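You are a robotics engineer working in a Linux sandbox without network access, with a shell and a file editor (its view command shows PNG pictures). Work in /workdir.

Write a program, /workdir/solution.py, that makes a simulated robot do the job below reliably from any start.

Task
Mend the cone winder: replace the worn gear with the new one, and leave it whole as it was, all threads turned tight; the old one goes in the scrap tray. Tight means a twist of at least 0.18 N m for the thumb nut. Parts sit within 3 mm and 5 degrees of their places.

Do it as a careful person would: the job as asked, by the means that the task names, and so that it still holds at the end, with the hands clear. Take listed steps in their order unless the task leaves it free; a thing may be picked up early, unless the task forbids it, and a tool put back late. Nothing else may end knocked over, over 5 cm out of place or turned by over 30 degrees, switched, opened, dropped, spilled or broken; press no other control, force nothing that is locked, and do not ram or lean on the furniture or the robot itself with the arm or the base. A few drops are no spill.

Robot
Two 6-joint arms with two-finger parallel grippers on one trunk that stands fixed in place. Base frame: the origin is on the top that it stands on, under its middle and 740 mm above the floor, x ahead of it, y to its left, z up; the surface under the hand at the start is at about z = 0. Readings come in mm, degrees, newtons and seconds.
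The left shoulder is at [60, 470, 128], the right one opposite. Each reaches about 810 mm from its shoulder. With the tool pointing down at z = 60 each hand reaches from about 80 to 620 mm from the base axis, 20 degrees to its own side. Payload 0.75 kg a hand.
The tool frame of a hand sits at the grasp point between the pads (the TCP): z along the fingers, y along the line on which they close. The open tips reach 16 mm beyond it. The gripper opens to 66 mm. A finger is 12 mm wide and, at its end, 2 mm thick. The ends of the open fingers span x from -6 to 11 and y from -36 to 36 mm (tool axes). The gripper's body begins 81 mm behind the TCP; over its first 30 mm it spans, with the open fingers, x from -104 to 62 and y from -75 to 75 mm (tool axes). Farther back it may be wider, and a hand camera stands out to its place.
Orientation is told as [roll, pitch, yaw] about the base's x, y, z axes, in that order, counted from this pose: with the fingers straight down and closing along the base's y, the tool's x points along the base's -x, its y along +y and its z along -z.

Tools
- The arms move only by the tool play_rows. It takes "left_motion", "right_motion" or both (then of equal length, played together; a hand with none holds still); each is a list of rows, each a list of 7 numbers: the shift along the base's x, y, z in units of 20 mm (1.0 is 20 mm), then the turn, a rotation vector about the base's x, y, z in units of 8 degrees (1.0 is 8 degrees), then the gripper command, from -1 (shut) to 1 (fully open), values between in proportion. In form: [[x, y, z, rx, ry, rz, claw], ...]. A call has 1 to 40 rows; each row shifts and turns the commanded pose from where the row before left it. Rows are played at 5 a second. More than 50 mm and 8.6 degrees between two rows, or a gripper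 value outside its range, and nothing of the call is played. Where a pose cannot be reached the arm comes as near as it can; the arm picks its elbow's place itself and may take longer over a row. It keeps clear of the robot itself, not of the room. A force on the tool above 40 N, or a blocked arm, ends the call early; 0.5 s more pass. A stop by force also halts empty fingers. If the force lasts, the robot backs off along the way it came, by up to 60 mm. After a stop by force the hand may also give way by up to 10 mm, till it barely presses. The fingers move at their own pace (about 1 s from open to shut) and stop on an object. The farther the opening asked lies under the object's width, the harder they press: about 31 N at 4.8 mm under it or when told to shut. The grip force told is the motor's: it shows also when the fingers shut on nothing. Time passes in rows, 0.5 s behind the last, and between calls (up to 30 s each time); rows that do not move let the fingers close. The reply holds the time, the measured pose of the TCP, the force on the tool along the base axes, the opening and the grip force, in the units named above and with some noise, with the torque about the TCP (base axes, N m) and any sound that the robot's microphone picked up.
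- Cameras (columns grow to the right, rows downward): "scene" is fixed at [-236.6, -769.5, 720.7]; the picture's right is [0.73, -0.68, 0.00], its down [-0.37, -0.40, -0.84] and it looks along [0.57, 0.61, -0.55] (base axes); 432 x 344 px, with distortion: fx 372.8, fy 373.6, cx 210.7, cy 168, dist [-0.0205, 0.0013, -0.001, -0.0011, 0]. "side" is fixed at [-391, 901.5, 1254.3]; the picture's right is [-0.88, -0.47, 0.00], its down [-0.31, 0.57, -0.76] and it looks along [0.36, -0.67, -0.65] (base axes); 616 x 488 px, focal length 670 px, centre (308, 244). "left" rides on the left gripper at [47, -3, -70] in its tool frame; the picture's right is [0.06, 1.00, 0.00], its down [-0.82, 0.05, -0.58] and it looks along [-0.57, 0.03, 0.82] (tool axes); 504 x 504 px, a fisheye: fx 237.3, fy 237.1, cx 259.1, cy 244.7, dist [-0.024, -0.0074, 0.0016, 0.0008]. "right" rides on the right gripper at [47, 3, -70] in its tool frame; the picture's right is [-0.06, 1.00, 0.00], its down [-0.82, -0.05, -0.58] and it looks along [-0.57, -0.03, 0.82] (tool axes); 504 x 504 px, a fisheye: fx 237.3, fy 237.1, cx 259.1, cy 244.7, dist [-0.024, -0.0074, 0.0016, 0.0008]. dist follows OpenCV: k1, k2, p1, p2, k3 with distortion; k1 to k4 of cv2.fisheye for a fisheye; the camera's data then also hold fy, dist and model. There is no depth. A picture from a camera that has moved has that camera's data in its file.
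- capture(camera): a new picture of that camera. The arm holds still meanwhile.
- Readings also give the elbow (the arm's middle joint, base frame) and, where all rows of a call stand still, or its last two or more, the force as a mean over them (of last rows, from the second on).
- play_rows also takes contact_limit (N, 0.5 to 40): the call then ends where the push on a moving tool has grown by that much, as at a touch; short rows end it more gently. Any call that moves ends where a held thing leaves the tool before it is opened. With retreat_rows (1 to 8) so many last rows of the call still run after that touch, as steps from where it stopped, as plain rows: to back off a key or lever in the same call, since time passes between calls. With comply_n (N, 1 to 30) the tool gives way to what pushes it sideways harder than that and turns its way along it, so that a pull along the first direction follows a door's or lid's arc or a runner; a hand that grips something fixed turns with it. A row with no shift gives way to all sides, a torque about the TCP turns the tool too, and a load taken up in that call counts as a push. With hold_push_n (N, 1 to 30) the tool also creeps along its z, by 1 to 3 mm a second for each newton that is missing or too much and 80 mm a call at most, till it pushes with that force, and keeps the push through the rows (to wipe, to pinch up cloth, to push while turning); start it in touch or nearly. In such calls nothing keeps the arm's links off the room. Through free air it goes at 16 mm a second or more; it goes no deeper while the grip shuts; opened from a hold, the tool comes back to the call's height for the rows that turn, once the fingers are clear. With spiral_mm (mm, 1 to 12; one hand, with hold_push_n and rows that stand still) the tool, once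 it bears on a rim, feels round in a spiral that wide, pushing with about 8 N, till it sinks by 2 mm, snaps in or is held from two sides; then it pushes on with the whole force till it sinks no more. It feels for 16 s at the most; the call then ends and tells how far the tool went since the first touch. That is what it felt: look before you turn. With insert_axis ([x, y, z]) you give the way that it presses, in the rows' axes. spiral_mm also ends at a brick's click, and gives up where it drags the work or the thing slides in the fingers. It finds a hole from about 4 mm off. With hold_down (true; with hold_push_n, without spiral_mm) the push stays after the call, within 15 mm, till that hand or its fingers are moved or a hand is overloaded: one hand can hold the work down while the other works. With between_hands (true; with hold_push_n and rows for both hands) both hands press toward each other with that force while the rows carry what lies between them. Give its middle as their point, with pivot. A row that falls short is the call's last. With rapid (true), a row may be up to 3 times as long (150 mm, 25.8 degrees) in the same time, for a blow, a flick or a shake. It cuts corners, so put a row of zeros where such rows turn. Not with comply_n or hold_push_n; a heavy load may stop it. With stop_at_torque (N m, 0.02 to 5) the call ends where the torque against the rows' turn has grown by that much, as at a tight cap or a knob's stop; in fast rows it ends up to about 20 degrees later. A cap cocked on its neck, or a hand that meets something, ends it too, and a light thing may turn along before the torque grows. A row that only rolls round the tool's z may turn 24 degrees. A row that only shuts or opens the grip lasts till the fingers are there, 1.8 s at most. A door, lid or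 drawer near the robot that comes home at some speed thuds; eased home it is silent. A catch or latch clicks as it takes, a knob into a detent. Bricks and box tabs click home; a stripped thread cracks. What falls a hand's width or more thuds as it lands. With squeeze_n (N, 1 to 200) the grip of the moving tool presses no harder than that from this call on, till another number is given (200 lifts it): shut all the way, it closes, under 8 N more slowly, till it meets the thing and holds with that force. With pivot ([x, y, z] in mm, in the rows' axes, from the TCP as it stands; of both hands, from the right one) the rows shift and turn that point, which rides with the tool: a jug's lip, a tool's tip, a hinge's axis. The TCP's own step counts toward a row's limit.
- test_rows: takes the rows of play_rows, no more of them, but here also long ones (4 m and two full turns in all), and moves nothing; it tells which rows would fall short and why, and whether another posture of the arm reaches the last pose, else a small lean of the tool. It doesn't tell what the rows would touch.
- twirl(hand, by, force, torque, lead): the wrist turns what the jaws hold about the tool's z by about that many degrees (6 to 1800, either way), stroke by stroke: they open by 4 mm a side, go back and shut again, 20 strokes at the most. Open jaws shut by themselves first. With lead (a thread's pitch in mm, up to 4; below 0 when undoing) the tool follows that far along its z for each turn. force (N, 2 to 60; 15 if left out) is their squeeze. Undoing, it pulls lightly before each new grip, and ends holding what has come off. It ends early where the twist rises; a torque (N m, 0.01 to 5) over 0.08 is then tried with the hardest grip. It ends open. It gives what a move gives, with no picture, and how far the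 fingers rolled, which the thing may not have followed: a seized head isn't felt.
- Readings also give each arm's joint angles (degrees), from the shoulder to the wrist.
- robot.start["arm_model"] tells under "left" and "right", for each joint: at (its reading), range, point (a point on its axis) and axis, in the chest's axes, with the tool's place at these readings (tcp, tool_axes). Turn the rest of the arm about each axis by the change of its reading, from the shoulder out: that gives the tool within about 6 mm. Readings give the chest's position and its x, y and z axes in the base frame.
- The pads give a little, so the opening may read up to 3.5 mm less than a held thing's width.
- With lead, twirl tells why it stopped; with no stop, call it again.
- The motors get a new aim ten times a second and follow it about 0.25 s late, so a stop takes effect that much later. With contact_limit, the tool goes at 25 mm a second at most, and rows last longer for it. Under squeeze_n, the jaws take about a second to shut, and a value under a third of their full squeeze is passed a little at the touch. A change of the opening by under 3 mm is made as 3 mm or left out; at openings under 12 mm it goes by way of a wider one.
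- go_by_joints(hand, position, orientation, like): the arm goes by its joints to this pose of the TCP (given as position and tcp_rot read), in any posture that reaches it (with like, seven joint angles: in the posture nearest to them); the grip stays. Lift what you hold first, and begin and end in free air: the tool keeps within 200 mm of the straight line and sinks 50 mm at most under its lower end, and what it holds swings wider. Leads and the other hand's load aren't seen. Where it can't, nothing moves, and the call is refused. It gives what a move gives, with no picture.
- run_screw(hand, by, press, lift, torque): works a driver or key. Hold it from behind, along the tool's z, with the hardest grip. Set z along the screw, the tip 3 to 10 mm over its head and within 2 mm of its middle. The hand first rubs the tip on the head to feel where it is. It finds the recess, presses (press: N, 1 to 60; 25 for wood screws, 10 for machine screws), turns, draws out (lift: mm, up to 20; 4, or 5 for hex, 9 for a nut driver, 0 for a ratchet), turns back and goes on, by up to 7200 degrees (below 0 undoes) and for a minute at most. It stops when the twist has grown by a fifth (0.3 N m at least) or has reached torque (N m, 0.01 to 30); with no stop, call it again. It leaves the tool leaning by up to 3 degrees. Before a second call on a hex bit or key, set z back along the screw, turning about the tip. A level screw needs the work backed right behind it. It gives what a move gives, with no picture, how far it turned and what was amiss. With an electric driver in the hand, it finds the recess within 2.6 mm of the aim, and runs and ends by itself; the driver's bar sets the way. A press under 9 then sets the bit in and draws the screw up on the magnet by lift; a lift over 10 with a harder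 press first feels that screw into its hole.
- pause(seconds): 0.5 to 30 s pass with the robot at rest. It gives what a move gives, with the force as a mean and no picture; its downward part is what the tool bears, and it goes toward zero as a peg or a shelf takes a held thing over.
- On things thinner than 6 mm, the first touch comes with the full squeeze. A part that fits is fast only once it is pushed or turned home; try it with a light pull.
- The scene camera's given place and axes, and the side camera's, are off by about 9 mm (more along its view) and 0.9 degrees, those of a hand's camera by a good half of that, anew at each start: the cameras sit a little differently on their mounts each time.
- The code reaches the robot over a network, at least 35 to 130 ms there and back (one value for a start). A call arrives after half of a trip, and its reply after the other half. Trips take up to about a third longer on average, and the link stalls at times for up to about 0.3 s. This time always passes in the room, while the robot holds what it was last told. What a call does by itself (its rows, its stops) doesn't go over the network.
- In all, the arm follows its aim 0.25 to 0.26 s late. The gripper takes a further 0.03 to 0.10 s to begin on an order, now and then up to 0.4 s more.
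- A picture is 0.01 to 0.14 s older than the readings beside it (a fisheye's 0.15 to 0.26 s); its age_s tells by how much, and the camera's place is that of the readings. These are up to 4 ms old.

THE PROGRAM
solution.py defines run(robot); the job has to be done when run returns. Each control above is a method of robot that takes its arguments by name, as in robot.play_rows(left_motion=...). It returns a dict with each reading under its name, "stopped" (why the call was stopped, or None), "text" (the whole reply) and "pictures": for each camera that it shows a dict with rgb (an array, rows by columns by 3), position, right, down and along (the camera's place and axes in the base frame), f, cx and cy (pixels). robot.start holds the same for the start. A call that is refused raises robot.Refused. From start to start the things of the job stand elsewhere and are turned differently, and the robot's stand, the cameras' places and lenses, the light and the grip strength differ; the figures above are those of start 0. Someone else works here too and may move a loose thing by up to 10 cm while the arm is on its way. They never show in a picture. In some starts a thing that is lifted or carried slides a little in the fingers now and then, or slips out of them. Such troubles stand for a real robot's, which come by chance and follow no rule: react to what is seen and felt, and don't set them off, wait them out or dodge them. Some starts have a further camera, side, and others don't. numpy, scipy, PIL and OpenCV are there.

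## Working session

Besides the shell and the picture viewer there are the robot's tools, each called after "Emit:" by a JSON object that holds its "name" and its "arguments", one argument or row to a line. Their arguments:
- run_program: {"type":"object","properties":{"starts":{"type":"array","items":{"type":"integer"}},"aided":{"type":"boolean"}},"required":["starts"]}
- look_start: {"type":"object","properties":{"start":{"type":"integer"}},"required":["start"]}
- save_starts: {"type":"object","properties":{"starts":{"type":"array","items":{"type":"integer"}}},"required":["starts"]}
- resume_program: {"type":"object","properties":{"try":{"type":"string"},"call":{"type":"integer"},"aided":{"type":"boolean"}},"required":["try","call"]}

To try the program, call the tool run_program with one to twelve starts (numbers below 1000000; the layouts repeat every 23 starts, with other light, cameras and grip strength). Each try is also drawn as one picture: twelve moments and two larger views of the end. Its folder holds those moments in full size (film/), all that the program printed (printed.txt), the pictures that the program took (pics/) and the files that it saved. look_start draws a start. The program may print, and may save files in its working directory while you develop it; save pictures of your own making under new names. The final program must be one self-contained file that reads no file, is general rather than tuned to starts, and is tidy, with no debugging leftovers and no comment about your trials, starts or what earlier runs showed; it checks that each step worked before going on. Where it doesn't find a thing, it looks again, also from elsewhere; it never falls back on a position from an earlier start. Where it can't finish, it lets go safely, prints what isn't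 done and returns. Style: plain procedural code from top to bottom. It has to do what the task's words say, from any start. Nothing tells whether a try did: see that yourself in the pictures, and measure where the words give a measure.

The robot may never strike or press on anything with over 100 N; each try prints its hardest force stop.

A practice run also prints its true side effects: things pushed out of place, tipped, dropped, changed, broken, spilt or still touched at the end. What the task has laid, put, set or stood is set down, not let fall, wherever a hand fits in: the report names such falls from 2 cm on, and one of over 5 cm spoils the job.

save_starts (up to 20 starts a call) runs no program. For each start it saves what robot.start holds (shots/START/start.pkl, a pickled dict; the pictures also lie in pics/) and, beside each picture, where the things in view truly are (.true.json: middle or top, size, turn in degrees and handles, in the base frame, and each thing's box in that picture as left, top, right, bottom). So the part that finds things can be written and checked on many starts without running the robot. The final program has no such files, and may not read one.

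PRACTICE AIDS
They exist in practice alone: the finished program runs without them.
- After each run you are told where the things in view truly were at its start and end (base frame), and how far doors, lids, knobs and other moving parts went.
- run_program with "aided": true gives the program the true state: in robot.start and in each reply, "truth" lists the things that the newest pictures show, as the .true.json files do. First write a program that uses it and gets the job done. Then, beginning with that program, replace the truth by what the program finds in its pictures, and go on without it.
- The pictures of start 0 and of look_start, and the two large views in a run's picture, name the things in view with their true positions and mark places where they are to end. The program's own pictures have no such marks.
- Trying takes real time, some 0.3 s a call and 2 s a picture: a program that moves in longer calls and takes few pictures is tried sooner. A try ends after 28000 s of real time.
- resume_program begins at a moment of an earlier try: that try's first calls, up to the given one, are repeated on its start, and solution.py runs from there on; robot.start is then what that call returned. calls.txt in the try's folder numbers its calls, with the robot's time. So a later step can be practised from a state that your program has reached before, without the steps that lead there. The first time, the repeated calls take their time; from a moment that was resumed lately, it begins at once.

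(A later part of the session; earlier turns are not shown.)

```bash
cd /workdir; cat dev/p6_job.py; cat dev/p2_shapes.py
```

```text
# ---------------------------------------------------------------- the steps of the job


def begin():
    """Finds the winder and calibrates both arms on it."""
    seated = ["worn gear", "bridge", "nut", "head", "crank"]
    session.update({"untouched": set(seated[1:]), "errors": np.zeros(39), "sightings": [], "drift": 0.03, "last seen": {}})
    parts.update({name: {"on": "room", "pose": np.eye(4)} for name in ("board", "base")})
    parts.update({name: {"on": "base", "pose": SEATS[name]} for name in seated})
    winder = guess_winder(list(session["robot"].start["pictures"].values()), pose((260, 20, 0)), 180, np.arange(-30, 31, 5))
    for arm in arms.values():
        arm.update({"frame": inv(winder), "first frame": inv(winder), "offsets": np.zeros(6), "grip": GRIPS["nut"][0]})
    go("left", down((60, 230, 215)))
    get_bearings("right", [down((20, -70, 200)), down((20, -70, 190), -45), down((0, -90, 190), -85, 25),
                           down((0, -70, 185), 60), down((0, -80, 185), 170)])
    stand_aside("right")
    get_bearings("left", [down((20, 40, 215)), down((0, 60, 190), -100), down((20, 60, 190), 45), down((0, 40, 175), 85, 20)])


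def steady_winder(hand):
    """Presses the winder down by its nut, since it is light enough to come up with what is pulled off it."""
    local = tips((0, 4, 84.6), 85, 20) if hand == "left" else tips((0, -4, 85.5), -85, 35)
    set_opening(hand, 16)
    travel(hand, raised(frame_of("base") @ local, 18))
    look(hand)
    arrive(hand, raised(frame_of("base") @ local, 3), TIP, across=1.5, along=2)
    if not touch_down(hand, frame_of("base") @ local):
        raise Mishap(f"the {hand} hand did not meet the nut")
    follow(hand, [hand_pose(hand)] * 2, free=False, force=(0, 0, -12))
    status(hand, "steady")


def pull_off(name, yaw, pitch):
    """Pulls the head or the crank off its shaft and stands it on the board."""
    hand, helper, grip = HAND_FOR[name], other(HAND_FOR[name]), GRIPS[name][0]
    find(name)
    if place_of(name) == "base":
        if size(hand_pose(hand)[:2, 3]) < 170:
            stand_aside(hand)
        steady_winder(helper)
        close_on(hand, name, grip, holding(grip, yaw, pitch))
        start = hand_pose(hand)
        for force in (12, 18, 24, 30):
            if lower(hand, raised(start, 26), 5, force=force * Z) > -8:
                break
        status(hand, "pull")
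        relax(hand)
        check_grip(hand, name)
        if height_over_seat(name) < LOOSE[name]:
            let_go(hand, name, "base")
            raise Mishap(f"the {name} does not come off")
        relax(helper)
        go(helper, hand_pose(helper) @ pose(-60 * Z), speed=14)
        stand_aside(helper)
    park(take(name), name)


STROKE = 330  # degrees by which the wrist turns the nut at a time
PITCH = 1.25  # mm by which it moves along its thread in a full turn


def nut_yaw(hand, wrist):
    """The yaw of a hand over the nut whose last joint is at this angle, counted clockwise."""
    goal = frame_of("base") @ SEATS["nut"] @ holding(GRIPS["nut"][0], 0)
    return arms[hand]["spin"] * joints_for(hand, goal, ELBOW_UP)[5] + yaw_of(goal) - wrist


def grip_seated_nut(hand, wrist):
    """Shuts the fingers on the nut on its pin, with the wrist at this angle."""
    grip, yaw = GRIPS["nut"][0], nut_yaw(hand, wrist)

    def goal():
        return pose(frame_of("nut")[:3, 3]) @ holding(grip, yaw)

    set_opening(hand, grip.opening)
    near = size(apply(hand_pose(hand), TIP) - apply(goal(), TIP)) < 8
    if near:
        roll(hand, wrist - arms[hand]["spin"] * arms[hand]["q"][5])
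    else:
        travel(hand, raised(goal(), 25))
    pic = look(hand)
    _, share, T = max((fit_seated(pic, "nut", 0, height) for height in (0, 2.5, 5, 7.5)), key=lambda found: found[0])
    log("nut at", _, round(share, 2), off_seat("nut", T), round(height_over_seat("nut"), 1))
    if share < 0.4:
        lose("nut")
        raise Mishap("the nut is not on its pin")
    if share > 0.65:
        parts["nut"]["pose"] = raised(SEATS["nut"], np.clip(off_seat("nut", T)[2], 0, LOOSE["nut"]))
    (trim if near else arrive)(hand, goal(), TIP, across=0.9, along=1.8, about=5)
    shut(hand, "nut", grip)


def turn_nut(hand, angle):
    """Turns the nut on its pin, clockwise if the angle is above 0. Returns the twist in N m that it then resists with,
    which includes the wrist's own friction of up to 0.1."""
    stopped = twist(hand, angle, TIP)
    if stopped:
        raise Mishap(f"the nut did not turn ({stopped})")
    parts["nut"]["pose"] = raised(SEATS["nut"], np.clip(height_over_seat("nut") - angle / 360 * PITCH, 0, LOOSE["nut"]))
    session["drift"] = SHOVED
    DEV.setdefault("twists", []).append(round(float(-reading(hand, "moment") @ read_pose(hand)[:3, 2]), 2))
    return -reading(hand, "moment") @ read_pose(hand)[:3, 2]


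def follows_a_pull(hand, start):
    """Whether what the hand holds comes up from where the hand had this pose, when it is pulled lightly."""
    relax(hand)
    sink(hand, -10)
    status(hand, "pull")
    relax(hand)
    return hand_pose(hand)[2, 3] > start[2, 3] + 4


def take_nut_off(hand):
    """Undoes the nut stroke by stroke till it follows a light pull, and stands it on the board."""
    find("nut")
    make_way(hand, "nut")
    for _ in range(12):
        if place_of("nut") != "base":
            return park(take("nut"), "nut")
        grip_seated_nut(hand, STROKE / 2)
        start, held = hand_pose(hand), inv(hand_pose(hand)) @ frame_of("nut")
        for _ in range(3):
            turn_nut(hand, -STROKE / 3)
            status(hand, "twisted")
            if height_over_seat("nut") > LOOSE["nut"] - 1.5 and follows_a_pull(hand, start):
                parts["nut"] = {"on": hand, "pose": moved(held, -held[1, 3] * Y)}
                break
        relax(hand)
    raise Mishap("the nut does not come off")


def start_nut(hand):
    """Sets the nut on its pin and gives it the first turn."""
    fetch("nut")
    thread("nut", nut_yaw(hand, -STROKE / 2))
    relax(hand)
    sink(hand, 2)
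    start = hand_pose(hand)
    stopped = twist(hand, STROKE, apply(parts["nut"]["pose"], GRIPS["nut"][0].centre), stop_at_torque=0.25)
    status(hand, "twisted"); truth("nut")
    if stopped:
        roll(hand, -STROKE / 2 - arms[hand]["spin"] * arms[hand]["q"][5])
    if follows_a_pull(hand, start):
        park(take("nut"), "nut")
        raise Mishap("the nut did not take the thread")
    parts["nut"] = {"on": "base", "pose": raised(SEATS["nut"], LOOSE["nut"] - PITCH)}


def tighten_nut(hand):
    """Turns the nut on in small steps, till the fingers are about to slip over its flutes. Returns whether it came tight."""
    grip_seated_nut(hand, 0)
    twists = [0.0]
    while len(twists) < 24 and sorted(twists)[-2:][0] < 0.38:
        twists.append(turn_nut(hand, 2))
    log("tighten", np.array(twists)); DEV["twists"] = []
    relax(hand)
    return sorted(twists)[-2] > 0.31


def put_nut_on(hand):
    """Runs the nut down in short steps, so that the fingers do not slip far when it bears, and then turns it tight."""
    find("nut")
    make_way(hand, "nut")
    if place_of("nut") != "base":
        start_nut(hand)
    for _ in range(12):
        grip_seated_nut(hand, -STROKE / 2)
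        DEV["twists"] = []
        bears = any(turn_nut(hand, 20) > 0.22 for _ in range(STROKE // 20))
        status(hand, f"twisted {DEV['twists']}")
        relax(hand)
        if bears and tighten_nut(hand):
            return leave_seated("nut")
    raise Mishap("the nut does not come tight")


def press_on(name):
    """Presses the head or the crank onto its shaft, harder and harder till it snaps home."""
    hand, snaps = HAND_FOR[name], session["snaps"]
    find(name)
    make_way(hand, name)
    choice = place_of(name) == "base" and choose_grip(hand, name)
    if choice:
        close_on(hand, name, *choice)
    else:
        fetch(name)
        thread(name, USUAL_YAW[hand])
    for force in range(6, 55, 6):
        snapped = session["snaps"] > snaps
        lower(hand, seating(name, USUAL_YAW[hand], 0), 3, force=-force * Z)
        status(hand, f"press {force} {height_over_seat(name):.1f}")
        if snapped or size(reading(hand, "force")) > 31:
            break
    if session["snaps"] == snaps and follows_a_pull(hand, hand_pose(hand)):
        raise Mishap(f"the {name} did not snap home")
    leave_seated(name)


def take_bridge_off(hand):
    """Lifts the bridge off and rests it on the board. The hand stays on it till it goes back."""
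    fetch("bridge")
    set_down(hand, "bridge", parking_place(hand, "bridge", np.eye(4)))
    relax(hand)


def is_scrapped():
    middle = apply(inv(frame_of("tray")), middle_of("worn gear", frame_of("worn gear")))
    return np.abs(middle[:2]).max() < 25 and middle[2] < 28


def scrap_worn_gear(hand):
    find("worn gear")
    find("tray")
    if place_of("worn gear") == "room" and is_scrapped() and not choose_grip(hand, "worn gear"):
        return
    fetch("worn gear")
    if not locate(hand, "tray"):
        raise Mishap("the tray was not found")
    set_down(hand, "worn gear", carrying("worn gear", frame_of("tray") @ pose(4 * Z), USUAL_YAW[hand]), "tray")
    let_go(hand, "worn gear", "room")
    if not (confirm(look(hand), "worn gear") and is_scrapped()):
        raise Mishap("the worn gear is not seen in the tray")


def fit_loose(name):
    """Puts the new gear or the bridge in its place. Where it catches, as at the end of the pin's thread, it is rocked."""
    hand = HAND_FOR[name]
    fetch(name)
    thread(name, USUAL_YAW[hand])
    for height in reversed(range(5, ENTRIES[name] - 8, 12)):
        for rock in (0, 3, -3, 3, -3):
            goal = carrying(name, frame_of("base") @ SEATS[name] @ pose(height * Z, rock * Y), USUAL_YAW[hand])
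            if lower(hand, goal) < 2.6:
                break
            log("caught", name, height, rock, round(height_over_seat(name), 1), reading(hand, "force"))
    touch_down(hand, seating(name, USUAL_YAW[hand], 0))
    status(hand, f"in {height_over_seat(name):.1f}")
    if height_over_seat(name) > 5:
        raise Mishap(f"the {name} does not go down")
    leave_seated(name)


def finish(hand):
    """Makes sure that the worn gear is still in the tray, and takes the hands away."""
    make_way(hand, "tray")
    if not (locate(hand, "tray") and locate(hand, "worn gear") and is_scrapped()):
        scrap_worn_gear(hand)
    stand_aside(hand)


# ---------------------------------------------------------------- the job


def recover():
    """After a mishap: notes what has left the fingers, and takes the empty hands out of the way."""
    for hand in HANDS:
        relax(hand)
        if has_dropped(hand):
            lose(load_of(hand))
    for hand in sorted(HANDS, key=lambda hand: -hand_pose(hand)[2, 3]):
        if not load_of(hand):
            set_opening(hand, arms[hand]["grip"].opening)
            if hand_pose(hand)[2, 3] < 170:
                lower(hand, raised(hand_pose(hand), 30), 8)
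            stand_aside(hand)


def persist(step, *arguments):
    """Does a step, going on from wherever a mishap leaves it."""
    for attempt in range(8):
        try:
            if attempt:
                recover()
            return step(*arguments)
        except (Mishap, session["robot"].Refused, ValueError, cv2.error) as trouble:
            print(f"Mishap: {trouble}")
    raise Unfinished("it went wrong too often")


def give_up():
    """Puts down what the hands hold and takes them away, as far as that can be done."""
    for hand in HANDS:
        for action in (recover, lambda: load_of(hand) and park(hand, load_of(hand)), lambda: stand_aside(hand)):
            try:
                action()
            except Exception as trouble:
                print(f"While letting go: {trouble}")


STEPS = [
    ("find the winder", begin),
    ("find the scrap tray", find, "tray"),
    ("find the new gear", find, "new gear"),
    ("take the head off", pull_off, "head", -85, 30),
    ("take the crank off", pull_off, "crank", 90, 10),
    ("take the nut off", take_nut_off, "left"),
    ("take the bridge off", take_bridge_off, "left"),
    ("put the worn gear in the tray", scrap_worn_gear, "right"),
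    ("put the new gear in", fit_loose, "new gear"),
    ("put the bridge back", fit_loose, "bridge"),
    ("put the nut back and turn it tight", put_nut_on, "left"),
    ("put the head back", press_on, "head"),
    ("put the crank back", press_on, "crank"),
    ("check the tray and take the hands away", finish, "right"),
]


def run(robot):
    session.update(robot=robot, reply=robot.start, snaps=0)
    for hand in HANDS:
        set_up_arm(hand)
    for number, (_, step, *arguments) in enumerate(STEPS):
        try:
            persist(step, *arguments)
        except Exception as trouble:
            give_up()
            print(f"Stopped, as {trouble}. Not done: " + "; ".join(title for title, *_ in STEPS[number:]) + ".")
            return
    print("The cone winder is mended, and the worn gear is in the scrap tray.")


# ---------------------------------------------------------------- the winder, its parts and the fingers
# The room's frame has its origin on the table under the winder's middle pin as it stands at first; y runs along the
# row of gears towards the crank, z is up. A part's own frame has its origin on its axis, in its underside.

MAT_Z = 11.0
DRIVE_Y, SPINDLE_Y = 72.0, -50.0


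def shaft_shape(y, gear_radius):
    return [turned("black", [(gear_radius, 32), (gear_radius, 40)], y, trust=0),
            turned("black", [(11, 40), (11, 56)], y),
            turned("black", [(5, 56), (5, 82.5)], y, trust=0),
            turned("steel", [(5.1, 82.5), (3.5, 84)], y, step=1)]


def gear_shape(paint, teeth=0):
    solids = [turned(paint, [(11, 8), (11, 24)])]
    solids += [turned("hole", [(4.2, z), (4.2, z + 0.05)], step=1) for z in (-0.05, 24)]
    if not teeth:
        return solids + [turned(paint, [(32.5, 0), (32.5, 8)], sides=64, trust=0.3)]
    tooth = np.array([(29, -2.2, 0), (34, -0.85, 0), (34, 0.85, 0), (29, 2.2, 0)])
    rings = [apply(pose(turn=(0, 0, angle)), tooth) for angle in np.arange(teeth) * 360 / teeth]
    solids += [solid(paint, [ring, ring + 8 * Z], step=2) for ring in rings]
    return solids + [turned(paint, [(29.5, 0), (29.5, 8)], sides=64, trust=0)]


def tray_shape(half, corner):
    floor = slab("red", (0, 0), (half, half), corner, [(1.5, 0), (0, 4)])
    outer = floor["corners"][24:][[0, 2, 3, 5] + 6 * np.arange(4)[:, None]].reshape(-1, 3)
    inner = outer * (1 - 4 / half, 1 - 4 / half, 1)
    rings = np.stack([outer, np.roll(outer, -1, 0), np.roll(inner, -1, 0), inner], 1)
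    return [floor] + [solid("red", [ring, ring + 18 * Z]) for ring in rings]


SHAPES = {
    "board": [slab("mat", (64.9, -80.0), (139.0, 359.2), 0.1, [(0, 10.6), (0, 10.9)], step=5)],
    "base": [slab("teal", (0, 20), (52, 121.4), 15, [(0, 16.4), (0.7, 27.9), (1.2, 29), (2.3, 29.5)]),
             slab("shade", (0, 20), (51.7, 121.1), 15, [(0, 12), (0, 16.4)], trust=0),
             slab("teal", (0, 127.5), (15.6, 6.6), 2, [(0, 30), (0, 56), (1, 57)]),
             slab("teal", (0, -87.5), (15.6, 6.6), 2, [(0, 30), (0, 56), (1, 57)]),
             turned("steel", [(3.9, 30), (3.9, 77), (3, 78)], trust=0),
             *shaft_shape(DRIVE_Y, 42), *shaft_shape(SPINDLE_Y, 20)],
    "worn gear": gear_shape("yellow"),
    "new gear": gear_shape("white"),
    "bridge": [slab("steel", (0, 20), (15, 116), 0.1, [(0, -0.2), (0, 10)]),
               *[turned("hole", [(r, z), (r, z + 0.05)], y, step=1)
                 for r, y in ((5.55, SPINDLE_Y), (4.7, 0), (5.55, DRIVE_Y)) for z in (-0.25, 10)]],
    "nut": [turned("brass", [(8.4, 0), (8.4, 5.2)]),
            turned("brass", [(12.9, 5.2), (13.4, 5.7), (13.4, 15.3), (12.4, 16.3)], sides=64),
            *[turned("hole", [(4, z), (4, z + 0.05)], step=1, trust=0.3) for z in (-0.05, 16.3)]],
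    "head": [turned("cream", [(22.5, 0), (23.2, 0.7), (23.2, 3), (22.5, 3.7)]),
             turned("cream", [(18.2, 3.7), (18.19, 15), (12.65, 65.3), (8.4, 70)])],
    "crank": [turned("red", [(12.3, 0), (13, 0.7), (13, 24.7), (12.3, 25.4)]),
              slab("red", (0, 23.3), (7.6, 23.3), 2, [(0, 18.1), (0, 23.7)]),
              turned("black", [(4.3, 24), (7.9, 32), (8.45, 49.7), (4.65, 54)], 38.1)],
    "tray": tray_shape(51.8, 11.5),
}
ROUND = ("worn gear", "new gear", "nut", "head")
TOOTHED = {"worn gear": gear_shape("yellow", 32), "new gear": gear_shape("white", 32)}
SEATS = {
    "worn gear": pose((0, 0, 32)), "new gear": pose((0, 0, 32)), "bridge": pose((0, 0, 57)), "nut": pose((0, 0, 67)),
    "head": pose((0, SPINDLE_Y, 69)), "crank": pose((0, DRIVE_Y, 69)),
}
CORNERS = {name: np.concatenate([s["corners"] for s in solids]) for name, solids in SHAPES.items()}
FILLINGS = {name: filling(SHAPES[name]) for name in [*SEATS, "tray"]}
ENTRIES = {"worn gear": 46, "new gear": 46, "bridge": 21, "nut": 11, "head": 15, "crank": 15}  # the pin's end over each seat
LOOSE = {"nut": 7.0, "head": 5.0, "crank": 3.0}  # how high over its seat a part rests when it is not made fast
ALL_ROUND = range(0, 360, 20)
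GEAR_RESTS = [((0, 0, 0), [0]), ((180, 0, 0), [0]), ((144, 0, 0), range(0, 360, 30))]
RESTS = {  # the tilts at which a part can lie, the upright one first, each with the turns that look different
    "worn gear": GEAR_RESTS, "new gear": GEAR_RESTS, "tray": [((0, 0, 0), range(0, 90, 10))],
    "bridge": [((0, 0, 0), range(0, 180, 6)), ((0, 90, 0), range(0, 180, 4))],
    "nut": [((0, 0, 0), [0]), ((180, 0, 0), [0]), ((90, 0, 0), range(0, 360, 30)), ((48, 0, 0), range(0, 360, 30))],
    "head": [((0, 0, 0), [0]), ((99.7, 0, 0), ALL_ROUND)],
    "crank": [((-29, 0, 0), ALL_ROUND), ((-10.7, 89.4, 0), ALL_ROUND), ((-10.7, -89.4, 0), ALL_ROUND)],
}
SURROUNDINGS = [  # the table, and the room to be left for the leaflet and the other things beyond the board
    slab("wood", (0, 0), (900, 900), 0.1, [(0, -50), (0, 0)], step=1e4),
    solid("white", [[(x, -650, z), (430, -650, z), (430, -195, z), (x, -195, z)]
                    for x, z in ((222, 0), (390, 275))], step=1e4),
    solid("white", [[(x, y, z), (450, y, z), (450, 600, z), (x, 600, z)]
                    for x, y, z in ((60, 305, 0), (75, 325, 122))], step=1e4),
]
TRUNK = [  # the robot's own foot and its pole, which leans back, in the base frame
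    turned("black", [(48, 0), (48, 85)], sides=12, step=1e4),
    solid("black", [[(x + 25 * a, 25 * b, z) for a, b in ((1, 1), (-1, 1), (-1, -1), (1, -1))]
                    for x, z in ((0, 85), (-130, 480))], step=1e4),
]


def finger_shape(width):
    """Both fingers and the gripper's body in the tool's frame. Only the tapered ends are exact."""
    solids = []
    for side in (1, -1):
        def ring(z, back, front, inner, outer):
            low, high = sorted([side * (width / 2 + inner), side * (width / 2 + outer)])
            return [[back, low, z], [front, low, z], [front, high, z], [back, high, z]]

        solids += [
            solid("finger", [ring(-24, -15.4, 16.5, 3.8, 19.2), ring(16, -1.35, 8.55, 0, 1.6)], step=1),
            solid("finger", [ring(-85, -38, 30, 6, 36), ring(-24, -15.4, 16.5, 3.8, 19.2)], step=10, trust=0),
            solid("finger", [ring(-55, 0, 31, 6, 32), ring(-42, 0, 33, 5, 30), ring(-33, 0, 26, 4.5, 26)], step=10, trust=0),
        ]
    body = slab("finger", (-32, 0), (72, 75), 0.1, [(0, -260), (0, -78)], step=1e3, trust=0)
    camera = slab("finger", (50, 0), (20, 25), 0.1, [(0, -95), (0, -55)], step=1e3, trust=0)
    return solids + [body, camera]
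```

```bash
cd /workdir; cat dev/p3_arm.py
```

```text
# ---------------------------------------------------------------- the arms

HANDS = ("left", "right")
DOWN = np.diag([-1.0, 1.0, -1.0, 1.0])
JOINTS = [0, 1, 3, 4, 5, 6]
POSTURES = np.array([[-90, -90, 22, -80, 10, -180], [180, 120, 170, 80, 170, 180]])  # the joint angles that are used
ELBOW_UP = np.array([60.0, 25, 70, 0, 85, 60])
STIFFNESS = np.array([2.6, 5.0, 6.0, 0.9, 1.4, 0.4])  # N m for each degree more

session = {}  # the robot, its last reply and what has been learnt so far
arms = {}
parts = {}  # for each thing whose place is known: what it is on, and its pose on that


class Unfinished(Exception):
    """A step of the job could not be done."""


class Mishap(Unfinished):
    """A step went wrong in a way that another attempt may mend."""


def down(position, yaw=0.0, pitch=0.0):
    """The pose of a hand that points down."""
    return pose(position, (0, 0, yaw)) @ pose(turn=(0, pitch, 0)) @ DOWN


def reading(hand, name):
    return np.array(session["reply"][f"{hand}_{name}"], float)


def read_pose(hand):
    T = pose(reading(hand, "position"))
    T[:3, :3] = Rotation.from_euler("xyz", reading(hand, "tcp_rot"), degrees=True).as_matrix()
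    return T @ DOWN


def chain(hand, q):
    """The tool's pose at these joint angles, and how it changes with each."""
    arm, T, axes, points = arms[hand], np.eye(4), [], []
    turns = Rotation.from_rotvec(arm["axes"] * (q - arm["at"])[:, None], degrees=True).as_matrix()
    for axis, point, R in zip(arm["axes"], arm["points"], turns):
        axes.append(T[:3, :3] @ axis)
        points.append(apply(T, point))
        T = T @ np.r_[np.c_[R, point - R @ point], [[0, 0, 0, 1]]]
    T = T @ arm["tool"]
    return T, np.r_[np.radians(np.cross(axes, T[:3, 3] - points)).T, np.transpose(axes)]


def solve(hand, goal, q, damping=0.02):
    """The joint angles near q that bring the tool to the goal."""
    weights = np.array([1, 1, 1, 3, 3, 3.0])
    for _ in range(12):
        T, J = chain(hand, q)
        J = J * weights[:, None]
        step = np.linalg.solve(J.T @ J + damping * np.eye(6), J.T @ (gap(T, goal) * weights))
        q = q + step / max(1.0, np.abs(step).max() / 15)
        if np.abs(step).max() < 0.003:
            break
    return q


def set_up_arm(hand):
    start = session["reply"]
    model, chest = start["arm_model"][hand], np.array(start["chest position"])
    tool = pose(chest + model["tcp"])
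    tool[:3, :3] = Rotation.from_matrix(np.transpose(model["tool_axes"])).as_matrix()
    at, mount = np.array(model["at"])[JOINTS], inv(read_pose(hand)) @ camera_pose(start["pictures"][hand])
    arms[hand] = {
        "range": np.clip(np.array(model["range"])[JOINTS].T + [[3], [-3]], *POSTURES),
        "at": at, "axes": unit(np.array(model["axis"])[JOINTS]), "points": np.array(model["point"])[JOINTS] + chest,
        "tool": tool, "q": at, "aim": at.copy(), "rows": 0, "claw": 1.0, "lessons": np.zeros(6),
        "sag": np.array([0, 0, -0.4, 0, 0, 0.1]), "friction": np.array([0.15, 0.3, 0.42, 0.15, 0.18, 0.2]),
        "spin": np.sign(np.array(model["axis"][-1]) @ tool[:3, 2]),
        "mount": mount, "given mount": mount, "finger mount": mount,
    }


def use(tool, **arguments):
    """Calls one of the robot's tools and takes in the readings."""
    session["reply"] = getattr(session["robot"], tool)(**arguments)
    session["snaps"] += "snap" in session["reply"]["text"]
    for hand in HANDS:
        arms[hand]["q"] = solve(hand, read_pose(hand), reading(hand, "joint angles")[JOINTS])
    return session["reply"]


def pose_at(hand, q):
    """Where in the room the hand truly is when its joints read q."""
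    return arms[hand]["frame"] @ chain(hand, q + arms[hand]["offsets"])[0]


def hand_pose(hand):
    return pose_at(hand, arms[hand]["q"])


def joints_for(hand, goal, near):
    arm = arms[hand]
    return solve(hand, inv(arm["frame"]) @ goal, near + arm["offsets"]) - arm["offsets"]


def posture(hand, goal):
    """The joint angles for a pose in the room with the elbow up, or None where the arm has none."""
    arm, q = arms[hand], ELBOW_UP.copy()
    for _ in range(2):
        seen = (inv(pose_at(hand, q)) @ goal)[:3, 0]
        q[5] = wrapped(q[5] + arm["spin"] * np.degrees(np.arctan2(seen[1], seen[0])))
        q = joints_for(hand, goal, q)
    q[5] = wrapped(q[5])
    miss = gap(pose_at(hand, q), goal)
    return q if size(miss) < 0.5 and (q > arm["range"][0]).all() and (q < arm["range"][1]).all() else None


def row_of(hand, step):
    return [*(np.array(step[:3]) / 20), *(np.array(step[3:]) / 8), arms[hand]["claw"]]


def play(hand, rows, **options):
    for first in range(0, len(rows), 40):
        reply = use("play_rows", **{hand + "_motion": np.array(rows[first:first + 40], float).tolist()}, **options)
        if reply["stopped"] or "out of reach" in reply["text"]:
            return reply["stopped"] or "out of reach"
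    return None


def leads(hand, q):
    """By how many degrees each joint's aim has to lead it: to bear the arm's weight, and to overcome its friction."""
    load = abs(np.degrees(chain(hand, q)[1][2, 1])) * np.eye(6)[1]
    return arms[hand]["sag"] - 0.003 * load, arms[hand]["friction"] + 0.0018 * load


def aim_at(hand, aims, most=8.4, **options):
    """Sends the joints' aims through these angles. Returns why the arm was stopped, if it was."""
    arm, rows = arms[hand], []
    poses = [chain(hand, aim)[0] for aim in [arm["aim"], *aims]]
    for before, after in zip(poses, poses[1:]):
        step = gap(before, after)
        pieces = int(max(size(step[:3]) / 48, size(step[3:]) / most)) + 1
        rows += [row_of(hand, step / pieces)] * pieces
    stopped = play(hand, rows, **options)
    arm["aim"], arm["rows"] = (arm["q"], np.inf) if stopped else (aims[-1], arm["rows"] + len(rows))
    return stopped


def steer(hand, path, free=True, force=(0, 0, 0), **options):
    """Takes the arm through these joint angles, one set a row, building up this force (N) along the way.

    A joint that is to move is led by its friction, one that is to stand is not. Moves in free air teach the leads.
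    """
    arm, aims = arms[hand], []
    first, mark, heading = arm["q"], arm["q"], np.zeros(6)
    torques = np.degrees(chain(hand, first + arm["offsets"])[1][:3]).T @ (np.array(force) @ arm["frame"][:3, :3]) / 1000
    for number, q in enumerate(path):
        going = np.abs(q - mark) > 0.08
        heading, mark = np.where(going, np.sign(q - mark), heading), np.where(going, q, mark)
        sag, friction = leads(hand, q)
        aims.append(q + sag + heading * friction + torques / STIFFNESS * (number + 1) / len(path))
    stopped = aim_at(hand, aims, **options)
    if free and not stopped:
        telling = heading * (path[-1] - [first, *path][max(len(path) - 3, 0)]) > 0.6
        arm["lessons"] += telling
        lesson = telling * np.clip(path[-1] - arm["q"], -0.7, 0.7) * np.maximum(0.1, 1 / (arm["lessons"] + 3))
        arm["sag"], arm["friction"] = arm["sag"] + lesson, np.maximum(arm["friction"] + 0.3 * heading * lesson, 0.05)
    return stopped


def follow(hand, poses, **options):
    check_hold(hand)
    path = [arms[hand]["q"]]
    for goal in poses:
        path.append(joints_for(hand, goal, path[-1]))
        if size(gap(pose_at(hand, path[-1]), goal)) > 2 or abs(path[-1][5]) > 174:
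            raise Mishap(f"the way is out of the {hand} arm's reach")
    return steer(hand, path[1:], **options)


def line(hand, start, goal, speed):
    """Poses along the straight way, at most speed mm apart and closer at both ends. The wrist keeps to its range."""
    step, rolls = gap(start, goal), np.zeros(2)
    if size(step[3:]) > 8:
        ends = [posture(hand, T) for T in (start, goal)]
        rolls = arms[hand]["spin"] * np.array([arms[hand]["q"][5] if q is None else q[5] for q in ends])
        start = start @ pose(turn=-rolls[0] * Z)
        step = gap(start, goal @ pose(turn=-rolls[1] * Z))
    count = max(size(step[:3]) / speed, (size(step[3:]) + abs(rolls[1] - rolls[0])) / 6)
    if count <= 1:
        return [goal]
    share = np.linspace(0, 1, int(np.ceil(1.25 * count)) + 2)[1:]
    share -= 0.25 * np.sin(2 * np.pi * share) / (2 * np.pi)
    return [moved(start, step * s) @ pose(turn=(rolls[0] + s * (rolls[1] - rolls[0])) * Z) for s in share]


def go(hand, *goals, speed=28.0):
    """Moves through free air, by way of each goal in turn."""
    path, start = [], hand_pose(hand)
    for goal in goals:
        path += line(hand, start, goal, speed)
        start = goal
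    stopped = follow(hand, path)
    if stopped:
        raise Mishap(f"the {hand} arm was stopped on its way ({stopped})")


def levers(hand, at):
    """Where a point of the tool's frame is, and how each joint shifts it and turns the tool, for each degree."""
    arm = arms[hand]
    T, J = chain(hand, arm["q"] + arm["offsets"])
    R = arm["frame"][:3, :3]
    swings = np.cross(np.radians(J[3:].T), T[:3, :3] @ at).T
    return apply(arm["frame"] @ T, at), np.r_[R @ (J[:3] + swings), R @ J[3:]]


def sink(hand, depth):
    """Lowers the hand by the shoulder alone. Friction locks the other joints, so it does not stray sideways."""
    arm, step = arms[hand], -depth / levers(hand, np.zeros(3))[1][2, 1]
    sag, friction = leads(hand, arm["q"])
    aims = np.tile(arm["aim"], (int(abs(depth) / 2.5) + 2, 1))
    aims[:, 1] = arm["q"][1] + sag[1] + np.sign(step) * friction[1] + np.linspace(0, step, len(aims) + 1)[1:]
    stopped = aim_at(hand, aims)
    if stopped:
        raise Mishap(f"the {hand} arm was stopped ({stopped})")


def trim(hand, goal, at, short=0.0, across=0.45, along=1.3, about=1.5):
    """Brings a point of the tool's frame to its place at the goal, or so many mm short of it on the shoulder's arc.

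    The shoulder sets the height and the wrist the rest. The joints stick and then jump by a mm or more, so a joint
    that is a little off backs away and comes again, till the point is near enough. Its misses teach the leads, unless
    something is in the way.
    """
    arm, used, back_off = arms[hand], [1, 3, 4, 5], np.array([0, 0.8, 0, 0.8, 0.9, 1.0])
    planned, idle, first_sag, stuck = joints_for(hand, goal, arm["q"]), back_off == 0, arm["sag"], 0
    for attempt in range(24):
        point, J = levers(hand, at)
        miss = np.r_[apply(goal, at) - point, gap(hand_pose(hand), goal)[5]]
        step = np.zeros(6)
        step[used] = np.linalg.solve(J[np.ix_([0, 1, 2, 5], used)], miss)
        step[1] += short / J[2, 1]
        errors = np.linalg.norm(J[:3], axis=0) * np.abs(step) / (1 + 0.04 * attempt)
        astray, askew = size(errors[3:5]) > across, abs(miss[3]) / (1 + 0.04 * attempt) > about
        wanted = np.r_[0, errors[1] > along, 0, astray & (errors[3:5] > 0.6 * across), askew]
        if attempt and not wanted.any():
            log("trim", attempt, errors[[1, 3, 4]], miss)
            return
        stuck = stuck + 1 if step[1] * J[2, 1] < -3.5 else 0
        if stuck > 4:
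            break
        target, heading = np.where(idle, planned, arm["q"] + wanted * step), wanted * np.sign(step)
        near = heading * (np.abs(step) < back_off)
        if near[1]:
            heading[1] = near[1] = np.sign(-J[2, 1])
        sag, friction = leads(hand, target)
        before, there = target + sag - near * (back_off + friction), target + sag + heading * friction
        stopped = aim_at(hand, [before, before, there, there] * int(wanted.any()) + [target + sag])
        if stopped:
            raise Mishap(f"the {hand} arm was stopped ({stopped})")
        arm["sag"] = arm["sag"] + (0.15 * wanted + 0.08 * idle) * np.clip(target - arm["q"], -0.5, 0.5)
    arm["sag"] = first_sag
    log("trim failed", errors, miss)


def arrive(hand, goal, at, short=0.0, **limits):
    """Comes down on a pose from just above it, finely."""
    q = joints_for(hand, goal, arms[hand]["q"])
    q[1] += (short + 6) / levers(hand, at)[1][2, 1]
    above = pose_at(hand, q)
    if hand_pose(hand)[2, 3] > above[2, 3] + 14:
        go(hand, raised(above, 9), speed=16)
    for _ in range(3):
        go(hand, above, speed=5)
        miss = gap(hand_pose(hand), above)
        if size(miss[:2]) < 3 and size(miss[3:]) < 1.2:
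            break
    trim(hand, goal, at, short, **limits)


def set_opening(hand, width):
    arms[hand]["claw"] = float(np.clip(width / 33 - 1, -1, 1))
    play(hand, [row_of(hand, np.zeros(6))])
    return float(reading(hand, "width"))


def swing(hand, goal):
    """Goes through free air by the joints. After that the commanded pose is known exactly."""
    arm = arms[hand]
    q = joints_for(hand, goal, arm["q"])
    aim = q + leads(hand, q)[0]
    T = chain(hand, aim)[0]
    orientation = Rotation.from_matrix((T @ DOWN)[:3, :3]).as_euler("xyz", degrees=True)
    use("go_by_joints", hand=hand, position=T[:3, 3].tolist(), orientation=orientation.tolist(),
        like=np.insert(aim, 2, 0).tolist())
    arm["aim"], arm["rows"] = aim, 0


def relax(hand):
    """Lets the arm rest where it is, pushing on nothing."""
    steer(hand, [arms[hand]["q"]], free=False)


def roll(hand, angle, speed=20.0, **options):
    """Turns the wrist's last joint alone; above 0 is clockwise, seen from behind the hand."""
    arm = arms[hand]
    turns = np.linspace(0, arm["spin"] * angle, int(np.ceil(abs(angle) / speed)) + 1)[1:]
    return aim_at(hand, [arm["aim"] + turn * np.eye(6)[5] for turn in turns], 24, **options)


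def twist(hand, angle, centre, **options):
    """Like roll, but about a line through this point of the tool's frame, which the wrist keeps in its place."""
    arm, (point, J), aims = arms[hand], levers(hand, centre), []
    for turn in np.linspace(0, arm["spin"] * angle, int(np.ceil(abs(angle) / 8.25)) + 1)[1:]:
        step = turn * np.eye(6)[5]
        step[3:5] = np.linalg.solve(J[:2, 3:5], (point - apply(pose_at(hand, arm["q"] + step), centre))[:2])
        aims.append(arm["aim"] + step)
    return aim_at(hand, aims, **options)
```

```bash
cd /workdir; sed -n 215,499p dev/p4_look.py
```

```text
    return max(fits, key=lambda found: found[0] + found[1])[1:]


def find_mount(hand, view):
    """Finds how the camera sits on the hand. Pictures from several turns of the hand are laid over each other, which
    blurs all but the fingers."""
    images = []
    for turn in (40, 0, -40, -80, 20, 70):
        go(hand, view @ pose(turn=turn * Z))
        pic = snap(hand)
        keep(pic)
        images.append(pic["image"])
        if len(images) >= 3:
            share, T = fit_fingers({**pic, "image": np.mean(images, axis=0)})
            log("mount", hand, round(share, 2), gap(inv(arms[hand]["given mount"]), T))
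            if share > 0.95:
                break
    if share < 0.75:
        raise Mishap(f"the {hand} camera does not see the fingers")
    arms[hand]["mount"] = arms[hand]["finger mount"] = inv(T)


def get_bearings(hand, views):
    """Calibrates a hand's camera and its arm from pictures of the winder at these poses."""
    arm, found = arms[hand], 0
    swing(hand, views[0])
    find_mount(hand, views[0])
    for view in views:
        go(hand, view)
        pic = snap(hand)
        if found:
            found += learn_from(pic, sight(pic, frame_of("base"), (14, 8, 4, 2, 2), (8, 8, 8, 2, 2, 2), 0.5))
            continue
        frame, winder = arm["frame"], guess_winder([pic], inv(arm["first frame"]), 66, np.arange(-10, 11, 2.5))
        arm["frame"] = inv(winder) @ camera_pose(pic) @ inv(arm["mount"]) @ inv(chain(hand, arm["q"])[0])
        pic["room"] = pic["tool"] @ inv(hand_pose(hand))
        found = int(learn_from(pic, sight(pic, frame_of("base"), (20, 14, 10, 6, 3, 2), (20, 20, 20, 4, 4, 4), 0.5)))
        arm["frame"] = arm["frame"] if found else frame
    if found < 2:
        raise Mishap(f"the {hand} camera did not find the winder")


# ---------------------------------------------------------------- finding the loose parts


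def tooth_phase(pic, T):
    """The turn about its axis that puts the teeth of a gear at pose T (camera's frame) on those in the picture."""
    a = np.radians(np.arange(0, 360, 1.0))
    ring = apply(T, np.c_[32 * np.cos(a), 32 * np.sin(a), np.full(360, 8.0)])
    level = tones(sample(pic["image"], project(pic, ring)[None]))[0, :, 0]
    return np.degrees(np.angle(((level - level.mean()) * np.exp(32j * a)).sum())) / 32


def refit(pic, name, guess, about, spread, reaches=(6, 3, 2, 2)):
    """Fits a part near a guess of its pose. spread is in the axes of the frame about; both are given in the room.

    Returns how many points of its outline fit, their share of all, and its pose.
    """
    scene, frame = scene_of(pic), pic["room"] @ about
    scene[name] = (SHAPES[name], pic["room"] @ guess)
    scene, quality, _ = fit(pic, scene, [name], [([name], frame, spread)], reaches)
    if name in TOOTHED:
        T = scene[name][1] @ pose(turn=tooth_phase(pic, scene[name][1]) * Z)
        scene[name] = (TOOTHED[name], T)
        scene, quality, _ = fit(pic, scene, [name], [([name], T, (0, 0, 0, 0, 0, 3)), ([name], frame, spread)], (3, 2, 2))
    return (*tally(quality, name), inv(pic["room"]) @ scene[name][1])


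def middle_of(name, T):
    return apply(T, (CORNERS[name].min(0) + CORNERS[name].max(0)) / 2)


def place_of(name):
    """What a part is on, or None while it is not known where it is."""
    return parts[name]["on"] if name in parts else None


def load_of(hand):
    return next((name for name in parts if place_of(name) == hand), None)


def lose(name):
    session["last seen"][name] = middle_of(name, frame_of(name))[:2]
    del parts[name]


def off_seat(name, T):
    """The shift and the turn by which a part at pose T is off its place on the winder; a round part's own turn aside."""
    seat = frame_of("base") @ SEATS[name]
    if name in ROUND:
        return np.r_[T[:3, 3] - seat[:3, 3], angle_between(T[:3, 2], Z), 0, 0]
    return gap(seat, T)


def ground_near(place, name):
    """A function that gives the height of what a part would lie on, at points near a place."""
    span = np.ptp(CORNERS[name], axis=0).max() * 0.6 + 20
    steps, eye = np.arange(-span, span, 2.0), np.r_[place[:2], 5000]
    scene = {thing: (SHAPES[thing], pose(-eye) @ frame_of(thing))
             for thing in parts if thing != name and place_of(thing) not in HANDS}
    directions = unit(np.stack(np.meshgrid(steps, steps, [-5000.0], indexing="ij"), -1).reshape(-1, 3))
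    heights = np.maximum(0, 5000 + directions[:, 2] * cast(scene, directions)[0]).reshape(len(steps), -1)

    def ground(points):
        cells = np.clip(np.round((points[..., :2] - place[:2] + span) / 2), 0, len(steps) - 1).astype(int)
        return heights[cells[..., 0], cells[..., 1]]

    return ground


LEANS = np.array([pose(turn=(x, y, 0)) for x in range(-21, 22, 3) for y in range(-21, 22, 3)])


def resting(name, place, turn, ground, scale=1.0):
    """The pose of a part that lies with its middle over a place, turned so; on uneven ground it leans.

    With a scale under or over 1, it is taken to miss or to touch what is just at its edge.
    """
    T = turn @ pose(-middle_of(name, np.eye(4)))
    points = apply(T, FILLINGS[name])
    heights = (ground(scale * points + np.r_[place[:2], 0]) - LEANS[:, 2, :3] @ points.T).max(1)
    best = (heights + 20 * (1 - LEANS[:, 2, 2])).argmin()
    return pose((*place[:2], heights[best])) @ LEANS[best] @ T


def fit_lying(pic, name, guess, reaches=(8, 4, 2, 2), slack=4):
    """Fits a part that lies about. One that lies on level ground is taken to stay on it."""
    middle, corners = middle_of(name, guess), apply(guess, CORNERS[name])
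    level = np.abs(ground_near(middle, name)(corners) - corners[:, 2].min()).max() < 1.5 and name not in TOOTHED
    spread = (slack, slack, 0.4, 0.3, 0.3, slack) if level else (slack, slack, 3, 6, 6, slack)
    return refit(pic, name, guess, pose(middle), spread, reaches)


def fit_seated(pic, name, yaw=0.0, height=0.0):
    """Fits a part on its pin or shaft."""
    guess = frame_of("base") @ SEATS[name] @ pose(height * Z, yaw * Z)
    return refit(pic, name, guess, guess, (0.7, 0.7, 4, 1.5, 1.5, 0.5 if name == "bridge" else 8), (10, 6, 3, 2, 2))


def fit_perched(pic, name):
    """Fits a round part whose hole has caught askew on the end of its pin or shaft."""
    end = frame_of("base") @ SEATS[name] @ pose((ENTRIES[name] - 4) * Z)
    guesses = [end @ pose(turn=yaw * Z) @ pose(turn=tilt * Y) for yaw in ALL_ROUND for tilt in (20, 35)]
    fits = [refit(pic, name, T, T, (3, 3, 4, 15, 15, 0.1), (30, 22, 14, 8, 4, 2, 2)) for T in guesses]
    return max(fits, key=lambda found: found[1] * min(found[0], 40))


def fit_bridge(pic, guess):
    """Fits the bridge near a guess. Its long edges fit about as well when it is rolled round them, slid along them or
    turned end for end, so it is left to its holes and its ends to tell. Its two faces look alike: the top is taken to
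    be the one that faces up, or else away from the winder."""
    middle, scene, fits = pose(middle_of("bridge", np.eye(4))), scene_of(pic), []

    def clarity(T):
        edge = outline(pic, {**scene, "bridge": (SHAPES["bridge"], pic["room"] @ T)}, ["bridge"])
        return find_edges(pic, edge, 6)[1].sum() / (len(edge["points"]) + 20) if len(edge["points"]) else 0

    def loosely(T):
        return refit(pic, "bridge", T, T @ middle, (15, 8, 15, 8, 10, 6), (12, 8, 6, 4, 3, 2, 2))

    for roll in (0, 40, -40, 20, -20, 60, -60, 80, -80):
        if all(share < 0.94 for _, share, _ in fits):
            T = guess @ middle @ pose(turn=roll * Y)
            T = refit(pic, "bridge", T @ inv(middle), T, (8, 0.1, 8, 6, 3, 6), (14, 8, 4, 2))[2] @ middle
            slid = [T @ pose(slide * Y, yaw * Z) @ inv(middle) for slide in range(-72, 73, 6) for yaw in (0, 180)]
            fits += [loosely(loosely(T)[2]) for T in sorted(slid, key=clarity)[-2:]]
    count, share, T = max(fits, key=lambda found: found[0] * found[1] ** 3)
    _, _, top, place = (inv(frame_of("base")) @ T @ middle)[:3].T
    upside_down = top[2] + 0.5 * top[0] * np.sign(place[0]) < 0
    return count, share, T @ middle @ pose(turn=180 * upside_down * Y) @ inv(middle)


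def rather_flat(pic, count, share, T):
    """A fit of the bridge, or one that lies flat if that is as good: its sides mirror the ground, so it can seem rolled."""
    place = middle_of("bridge", T)
    flat = fit_lying(pic, "bridge", resting("bridge", place, pose(turn=yaw_of(T) * Z), ground_near(place, "bridge"), 0.85))
    return flat if flat[1] > share - 0.05 else (count, share, T)


def convincing(name, count, share):
    return count >= 20 and share >= {"worn gear": 0.38, "tray": 0.5, "bridge": 0.7}.get(name, 0.55)


def confirm(pic, name, leniency=0.0):
    """Whether a part still lies where it was. If so, its pose is brought up to date; if not, it counts as lost."""
    count, share, T = fit_lying(pic, name, frame_of(name))
    if share < 0.85:
        nudged = fit_bridge(pic, T) if name == "bridge" else fit_lying(pic, name, frame_of(name), (20, 14, 8, 4, 2, 2), 10)
        log("nudged", name, count, round(share, 2), nudged[0], round(nudged[1], 2), gap(T, nudged[2]))
        count, share, T = nudged if nudged[1] > share + 0.12 and nudged[0] > count else (count, share, T)
    if name == "bridge":
        count, share, T = rather_flat(pic, count, share, T)
    log("confirm", name, count, round(share, 2), T[:3, 3], T[:3, 2] * 57.3, gap(frame_of(name), T))
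    note(name, "room", T) if convincing(name, count, share + leniency) else lose(name)
    return name in parts


def likeness_to(pic, name):
    """For every second pixel: its ray, how much its colour is the part's rather than that of what is known to be there,
    and the point of what is known that it would show."""
    rows, cols = pic["rgb"].shape[:2]
    pixels = np.stack(np.meshgrid(np.arange(0, cols, 2.0), np.arange(0, rows, 2.0)), -1)
    directions, camera = rays(pic, pixels), inv(pic["room"])
    depth, paint, thing = [a.reshape(pixels.shape[:2]) for a in cast(scene_of(pic), directions.reshape(-1, 3))]
    odd = tones(cv2.GaussianBlur(pic["image"], (0, 0), 0.8)[::2, ::2]) - pic["paints"][paint]
    odd -= np.median(odd[thing == "board"], axis=0) if (thing == "board").sum() > 500 else 0
    contrast = pic["paints"][SHAPES[name][0]["paint"]] - pic["paints"][paint]
    strength = np.maximum((contrast ** 2).sum(-1), 0.008)
    along = (odd * contrast).sum(-1) / strength
    astray = np.sqrt(((odd - along[..., None] * contrast) ** 2).sum(-1) / strength)
    likeness = np.clip(np.minimum(along, 1.2) - 0.5 * astray, 0, 1) * in_view(pic, pixels, 4) * ~np.isin(thing, HANDS)
    for surface in ("board", "table"):  # glare makes wide stretches of these look pale
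        mask = (thing == surface) & in_view(pic, pixels, 4)
        glare, cover = [cv2.GaussianBlur(np.float32(m), (0, 0), 25)[mask] for m in (likeness * mask, mask)]
        likeness[mask] = np.maximum(likeness[mask] - glare / np.maximum(cover, 0.6), 0)
    ways = directions @ camera[:3, :3].T
    fall = np.maximum(-ways[..., 2], 0.05)
    depth = np.minimum(depth, camera[2, 3] / fall) - np.ptp(CORNERS[name], axis=0).min() / 2 / fall
    return directions, likeness.astype(np.float32), camera[:3, 3] + ways * depth[..., None]


def guesses_for(pic, name, around, radius):
    """Poses in which a part would cover patches of its colour, with how well each does, the best first."""
    directions, likeness, places = likeness_to(pic, name)
    camera, extent = inv(pic["room"]), np.ptp(CORNERS[name], axis=0)
    blur = 0.15 * np.median(extent) * pic["f"] / camera[2, 3]
    smooth = cv2.GaussianBlur(likeness, (0, 0), blur) - 0.7 * cv2.GaussianBlur(likeness, (0, 0), 3 * blur)
    peaks = (smooth == cv2.dilate(smooth, np.ones((15, 15)))) & (smooth > 0.08)
    peaks &= np.linalg.norm(places[..., :2] - around, axis=-1) < radius
    guesses = []
    for row, col in sorted(np.argwhere(peaks), key=lambda peak: -smooth[tuple(peak)])[:4]:
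        place = places[row, col]
        ground = ground_near(place, name)
        width = min(int(0.75 * extent.max() * pic["f"] / size(place - camera[:3, 3]) / 2) + 3, 90)
        patch = np.pad(likeness, 2 * width)[row:row + 4 * width + 1, col:col + 4 * width + 1]
        window = np.pad(directions, [(width, width), (width, width), (0, 0)], "edge")
        window = window[row:row + 2 * width + 1, col:col + 2 * width + 1]
        for tilt, yaws in RESTS[name]:
            for yaw in yaws:
                turn = pose(turn=yaw * Z) @ pose(turn=tilt)
                T = resting(name, place, turn, ground)
                paints = cast({name: (SHAPES[name], pic["room"] @ T)}, window.reshape(-1, 3))[1]
                template = (paints == SHAPES[name][0]["paint"]).reshape(window.shape[:2]).astype(np.float32)
                if 0 < template.mean() < 1:
                    _, score, _, best = cv2.minMaxLoc(cv2.matchTemplate(patch, template, cv2.TM_CCOEFF_NORMED))
                    middle = middle_of(name, T)
                    pixel = project(pic, apply(pic["room"], middle)) + 2.0 * (np.array(best) - width)
                    way = camera[:3, :3] @ rays(pic, pixel)
                    guesses.append((score, camera[:3, 3] + way * (middle[2] - camera[2, 3]) / min(way[2], -0.05), turn))
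    poses = []
    for score, place, turn in sorted([guess for guess in guesses if guess[0] > 0.45], key=lambda guess: -guess[0])[:8]:
        free, touching = [resting(name, place, turn, ground_near(place, name), scale) for scale in (0.85, 1.15)]
        poses += [(score, free)] + [(score, touching)] * (size(gap(free, touching)) > 2)
    return poses


def search(pic, name, around, radius=160):
    """Looks for a part by its colour and its outline, in every way that it can lie, within a radius of a place.

    Returns whether it is there beyond doubt, what it is on and its pose, or None if nothing is like it.
    """
    if name in SEATS and name in session["last seen"] and size((frame_of("base") @ SEATS[name])[:2, 3] - around) < 60:
        yaws, heights = ALL_ROUND if name == "crank" else [0], {0, LOOSE.get(name, 0)}
        fits = [fit_seated(pic, name, yaw, height) for yaw in yaws for height in heights]
        count, share, T = max(fits, key=lambda found: found[1] * min(found[0], 40))
        log("search seat", name, count, round(share, 2), off_seat(name, T))
        if convincing(name, count, share - 0.1):
            return True, "base", T
        count, share, T = fit_perched(pic, name) if name in ROUND else (0, 0, T)
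        log("search perched", name, count, round(share, 2), off_seat(name, T))
        if convincing(name, count, share - 0.2):
            return True, "room", T
    fits = []
    for score, guess in guesses_for(pic, name, around, radius):
        count, share, T = fit_lying(pic, name, guess, (10, 8, 6, 4, 2, 2), 10)
        log("search", name, round(score, 2), middle_of(name, guess), guess[2, :3], count, round(share, 2), middle_of(name, T), T[2, :3])
        fits.append((convincing(name, count, share), score + share, T))
    if not fits:
        return None
    sure, _, T = max(fits, key=lambda found: found[:2])
    if name == "bridge":
        count, share, T = rather_flat(pic, *fit_bridge(pic, T))
        sure = convincing(name, count, share - 0.1)
        log("slid", count, share, middle_of(name, T), T[:3, 1], T[:3, 2])
    return sure, "room", T
```

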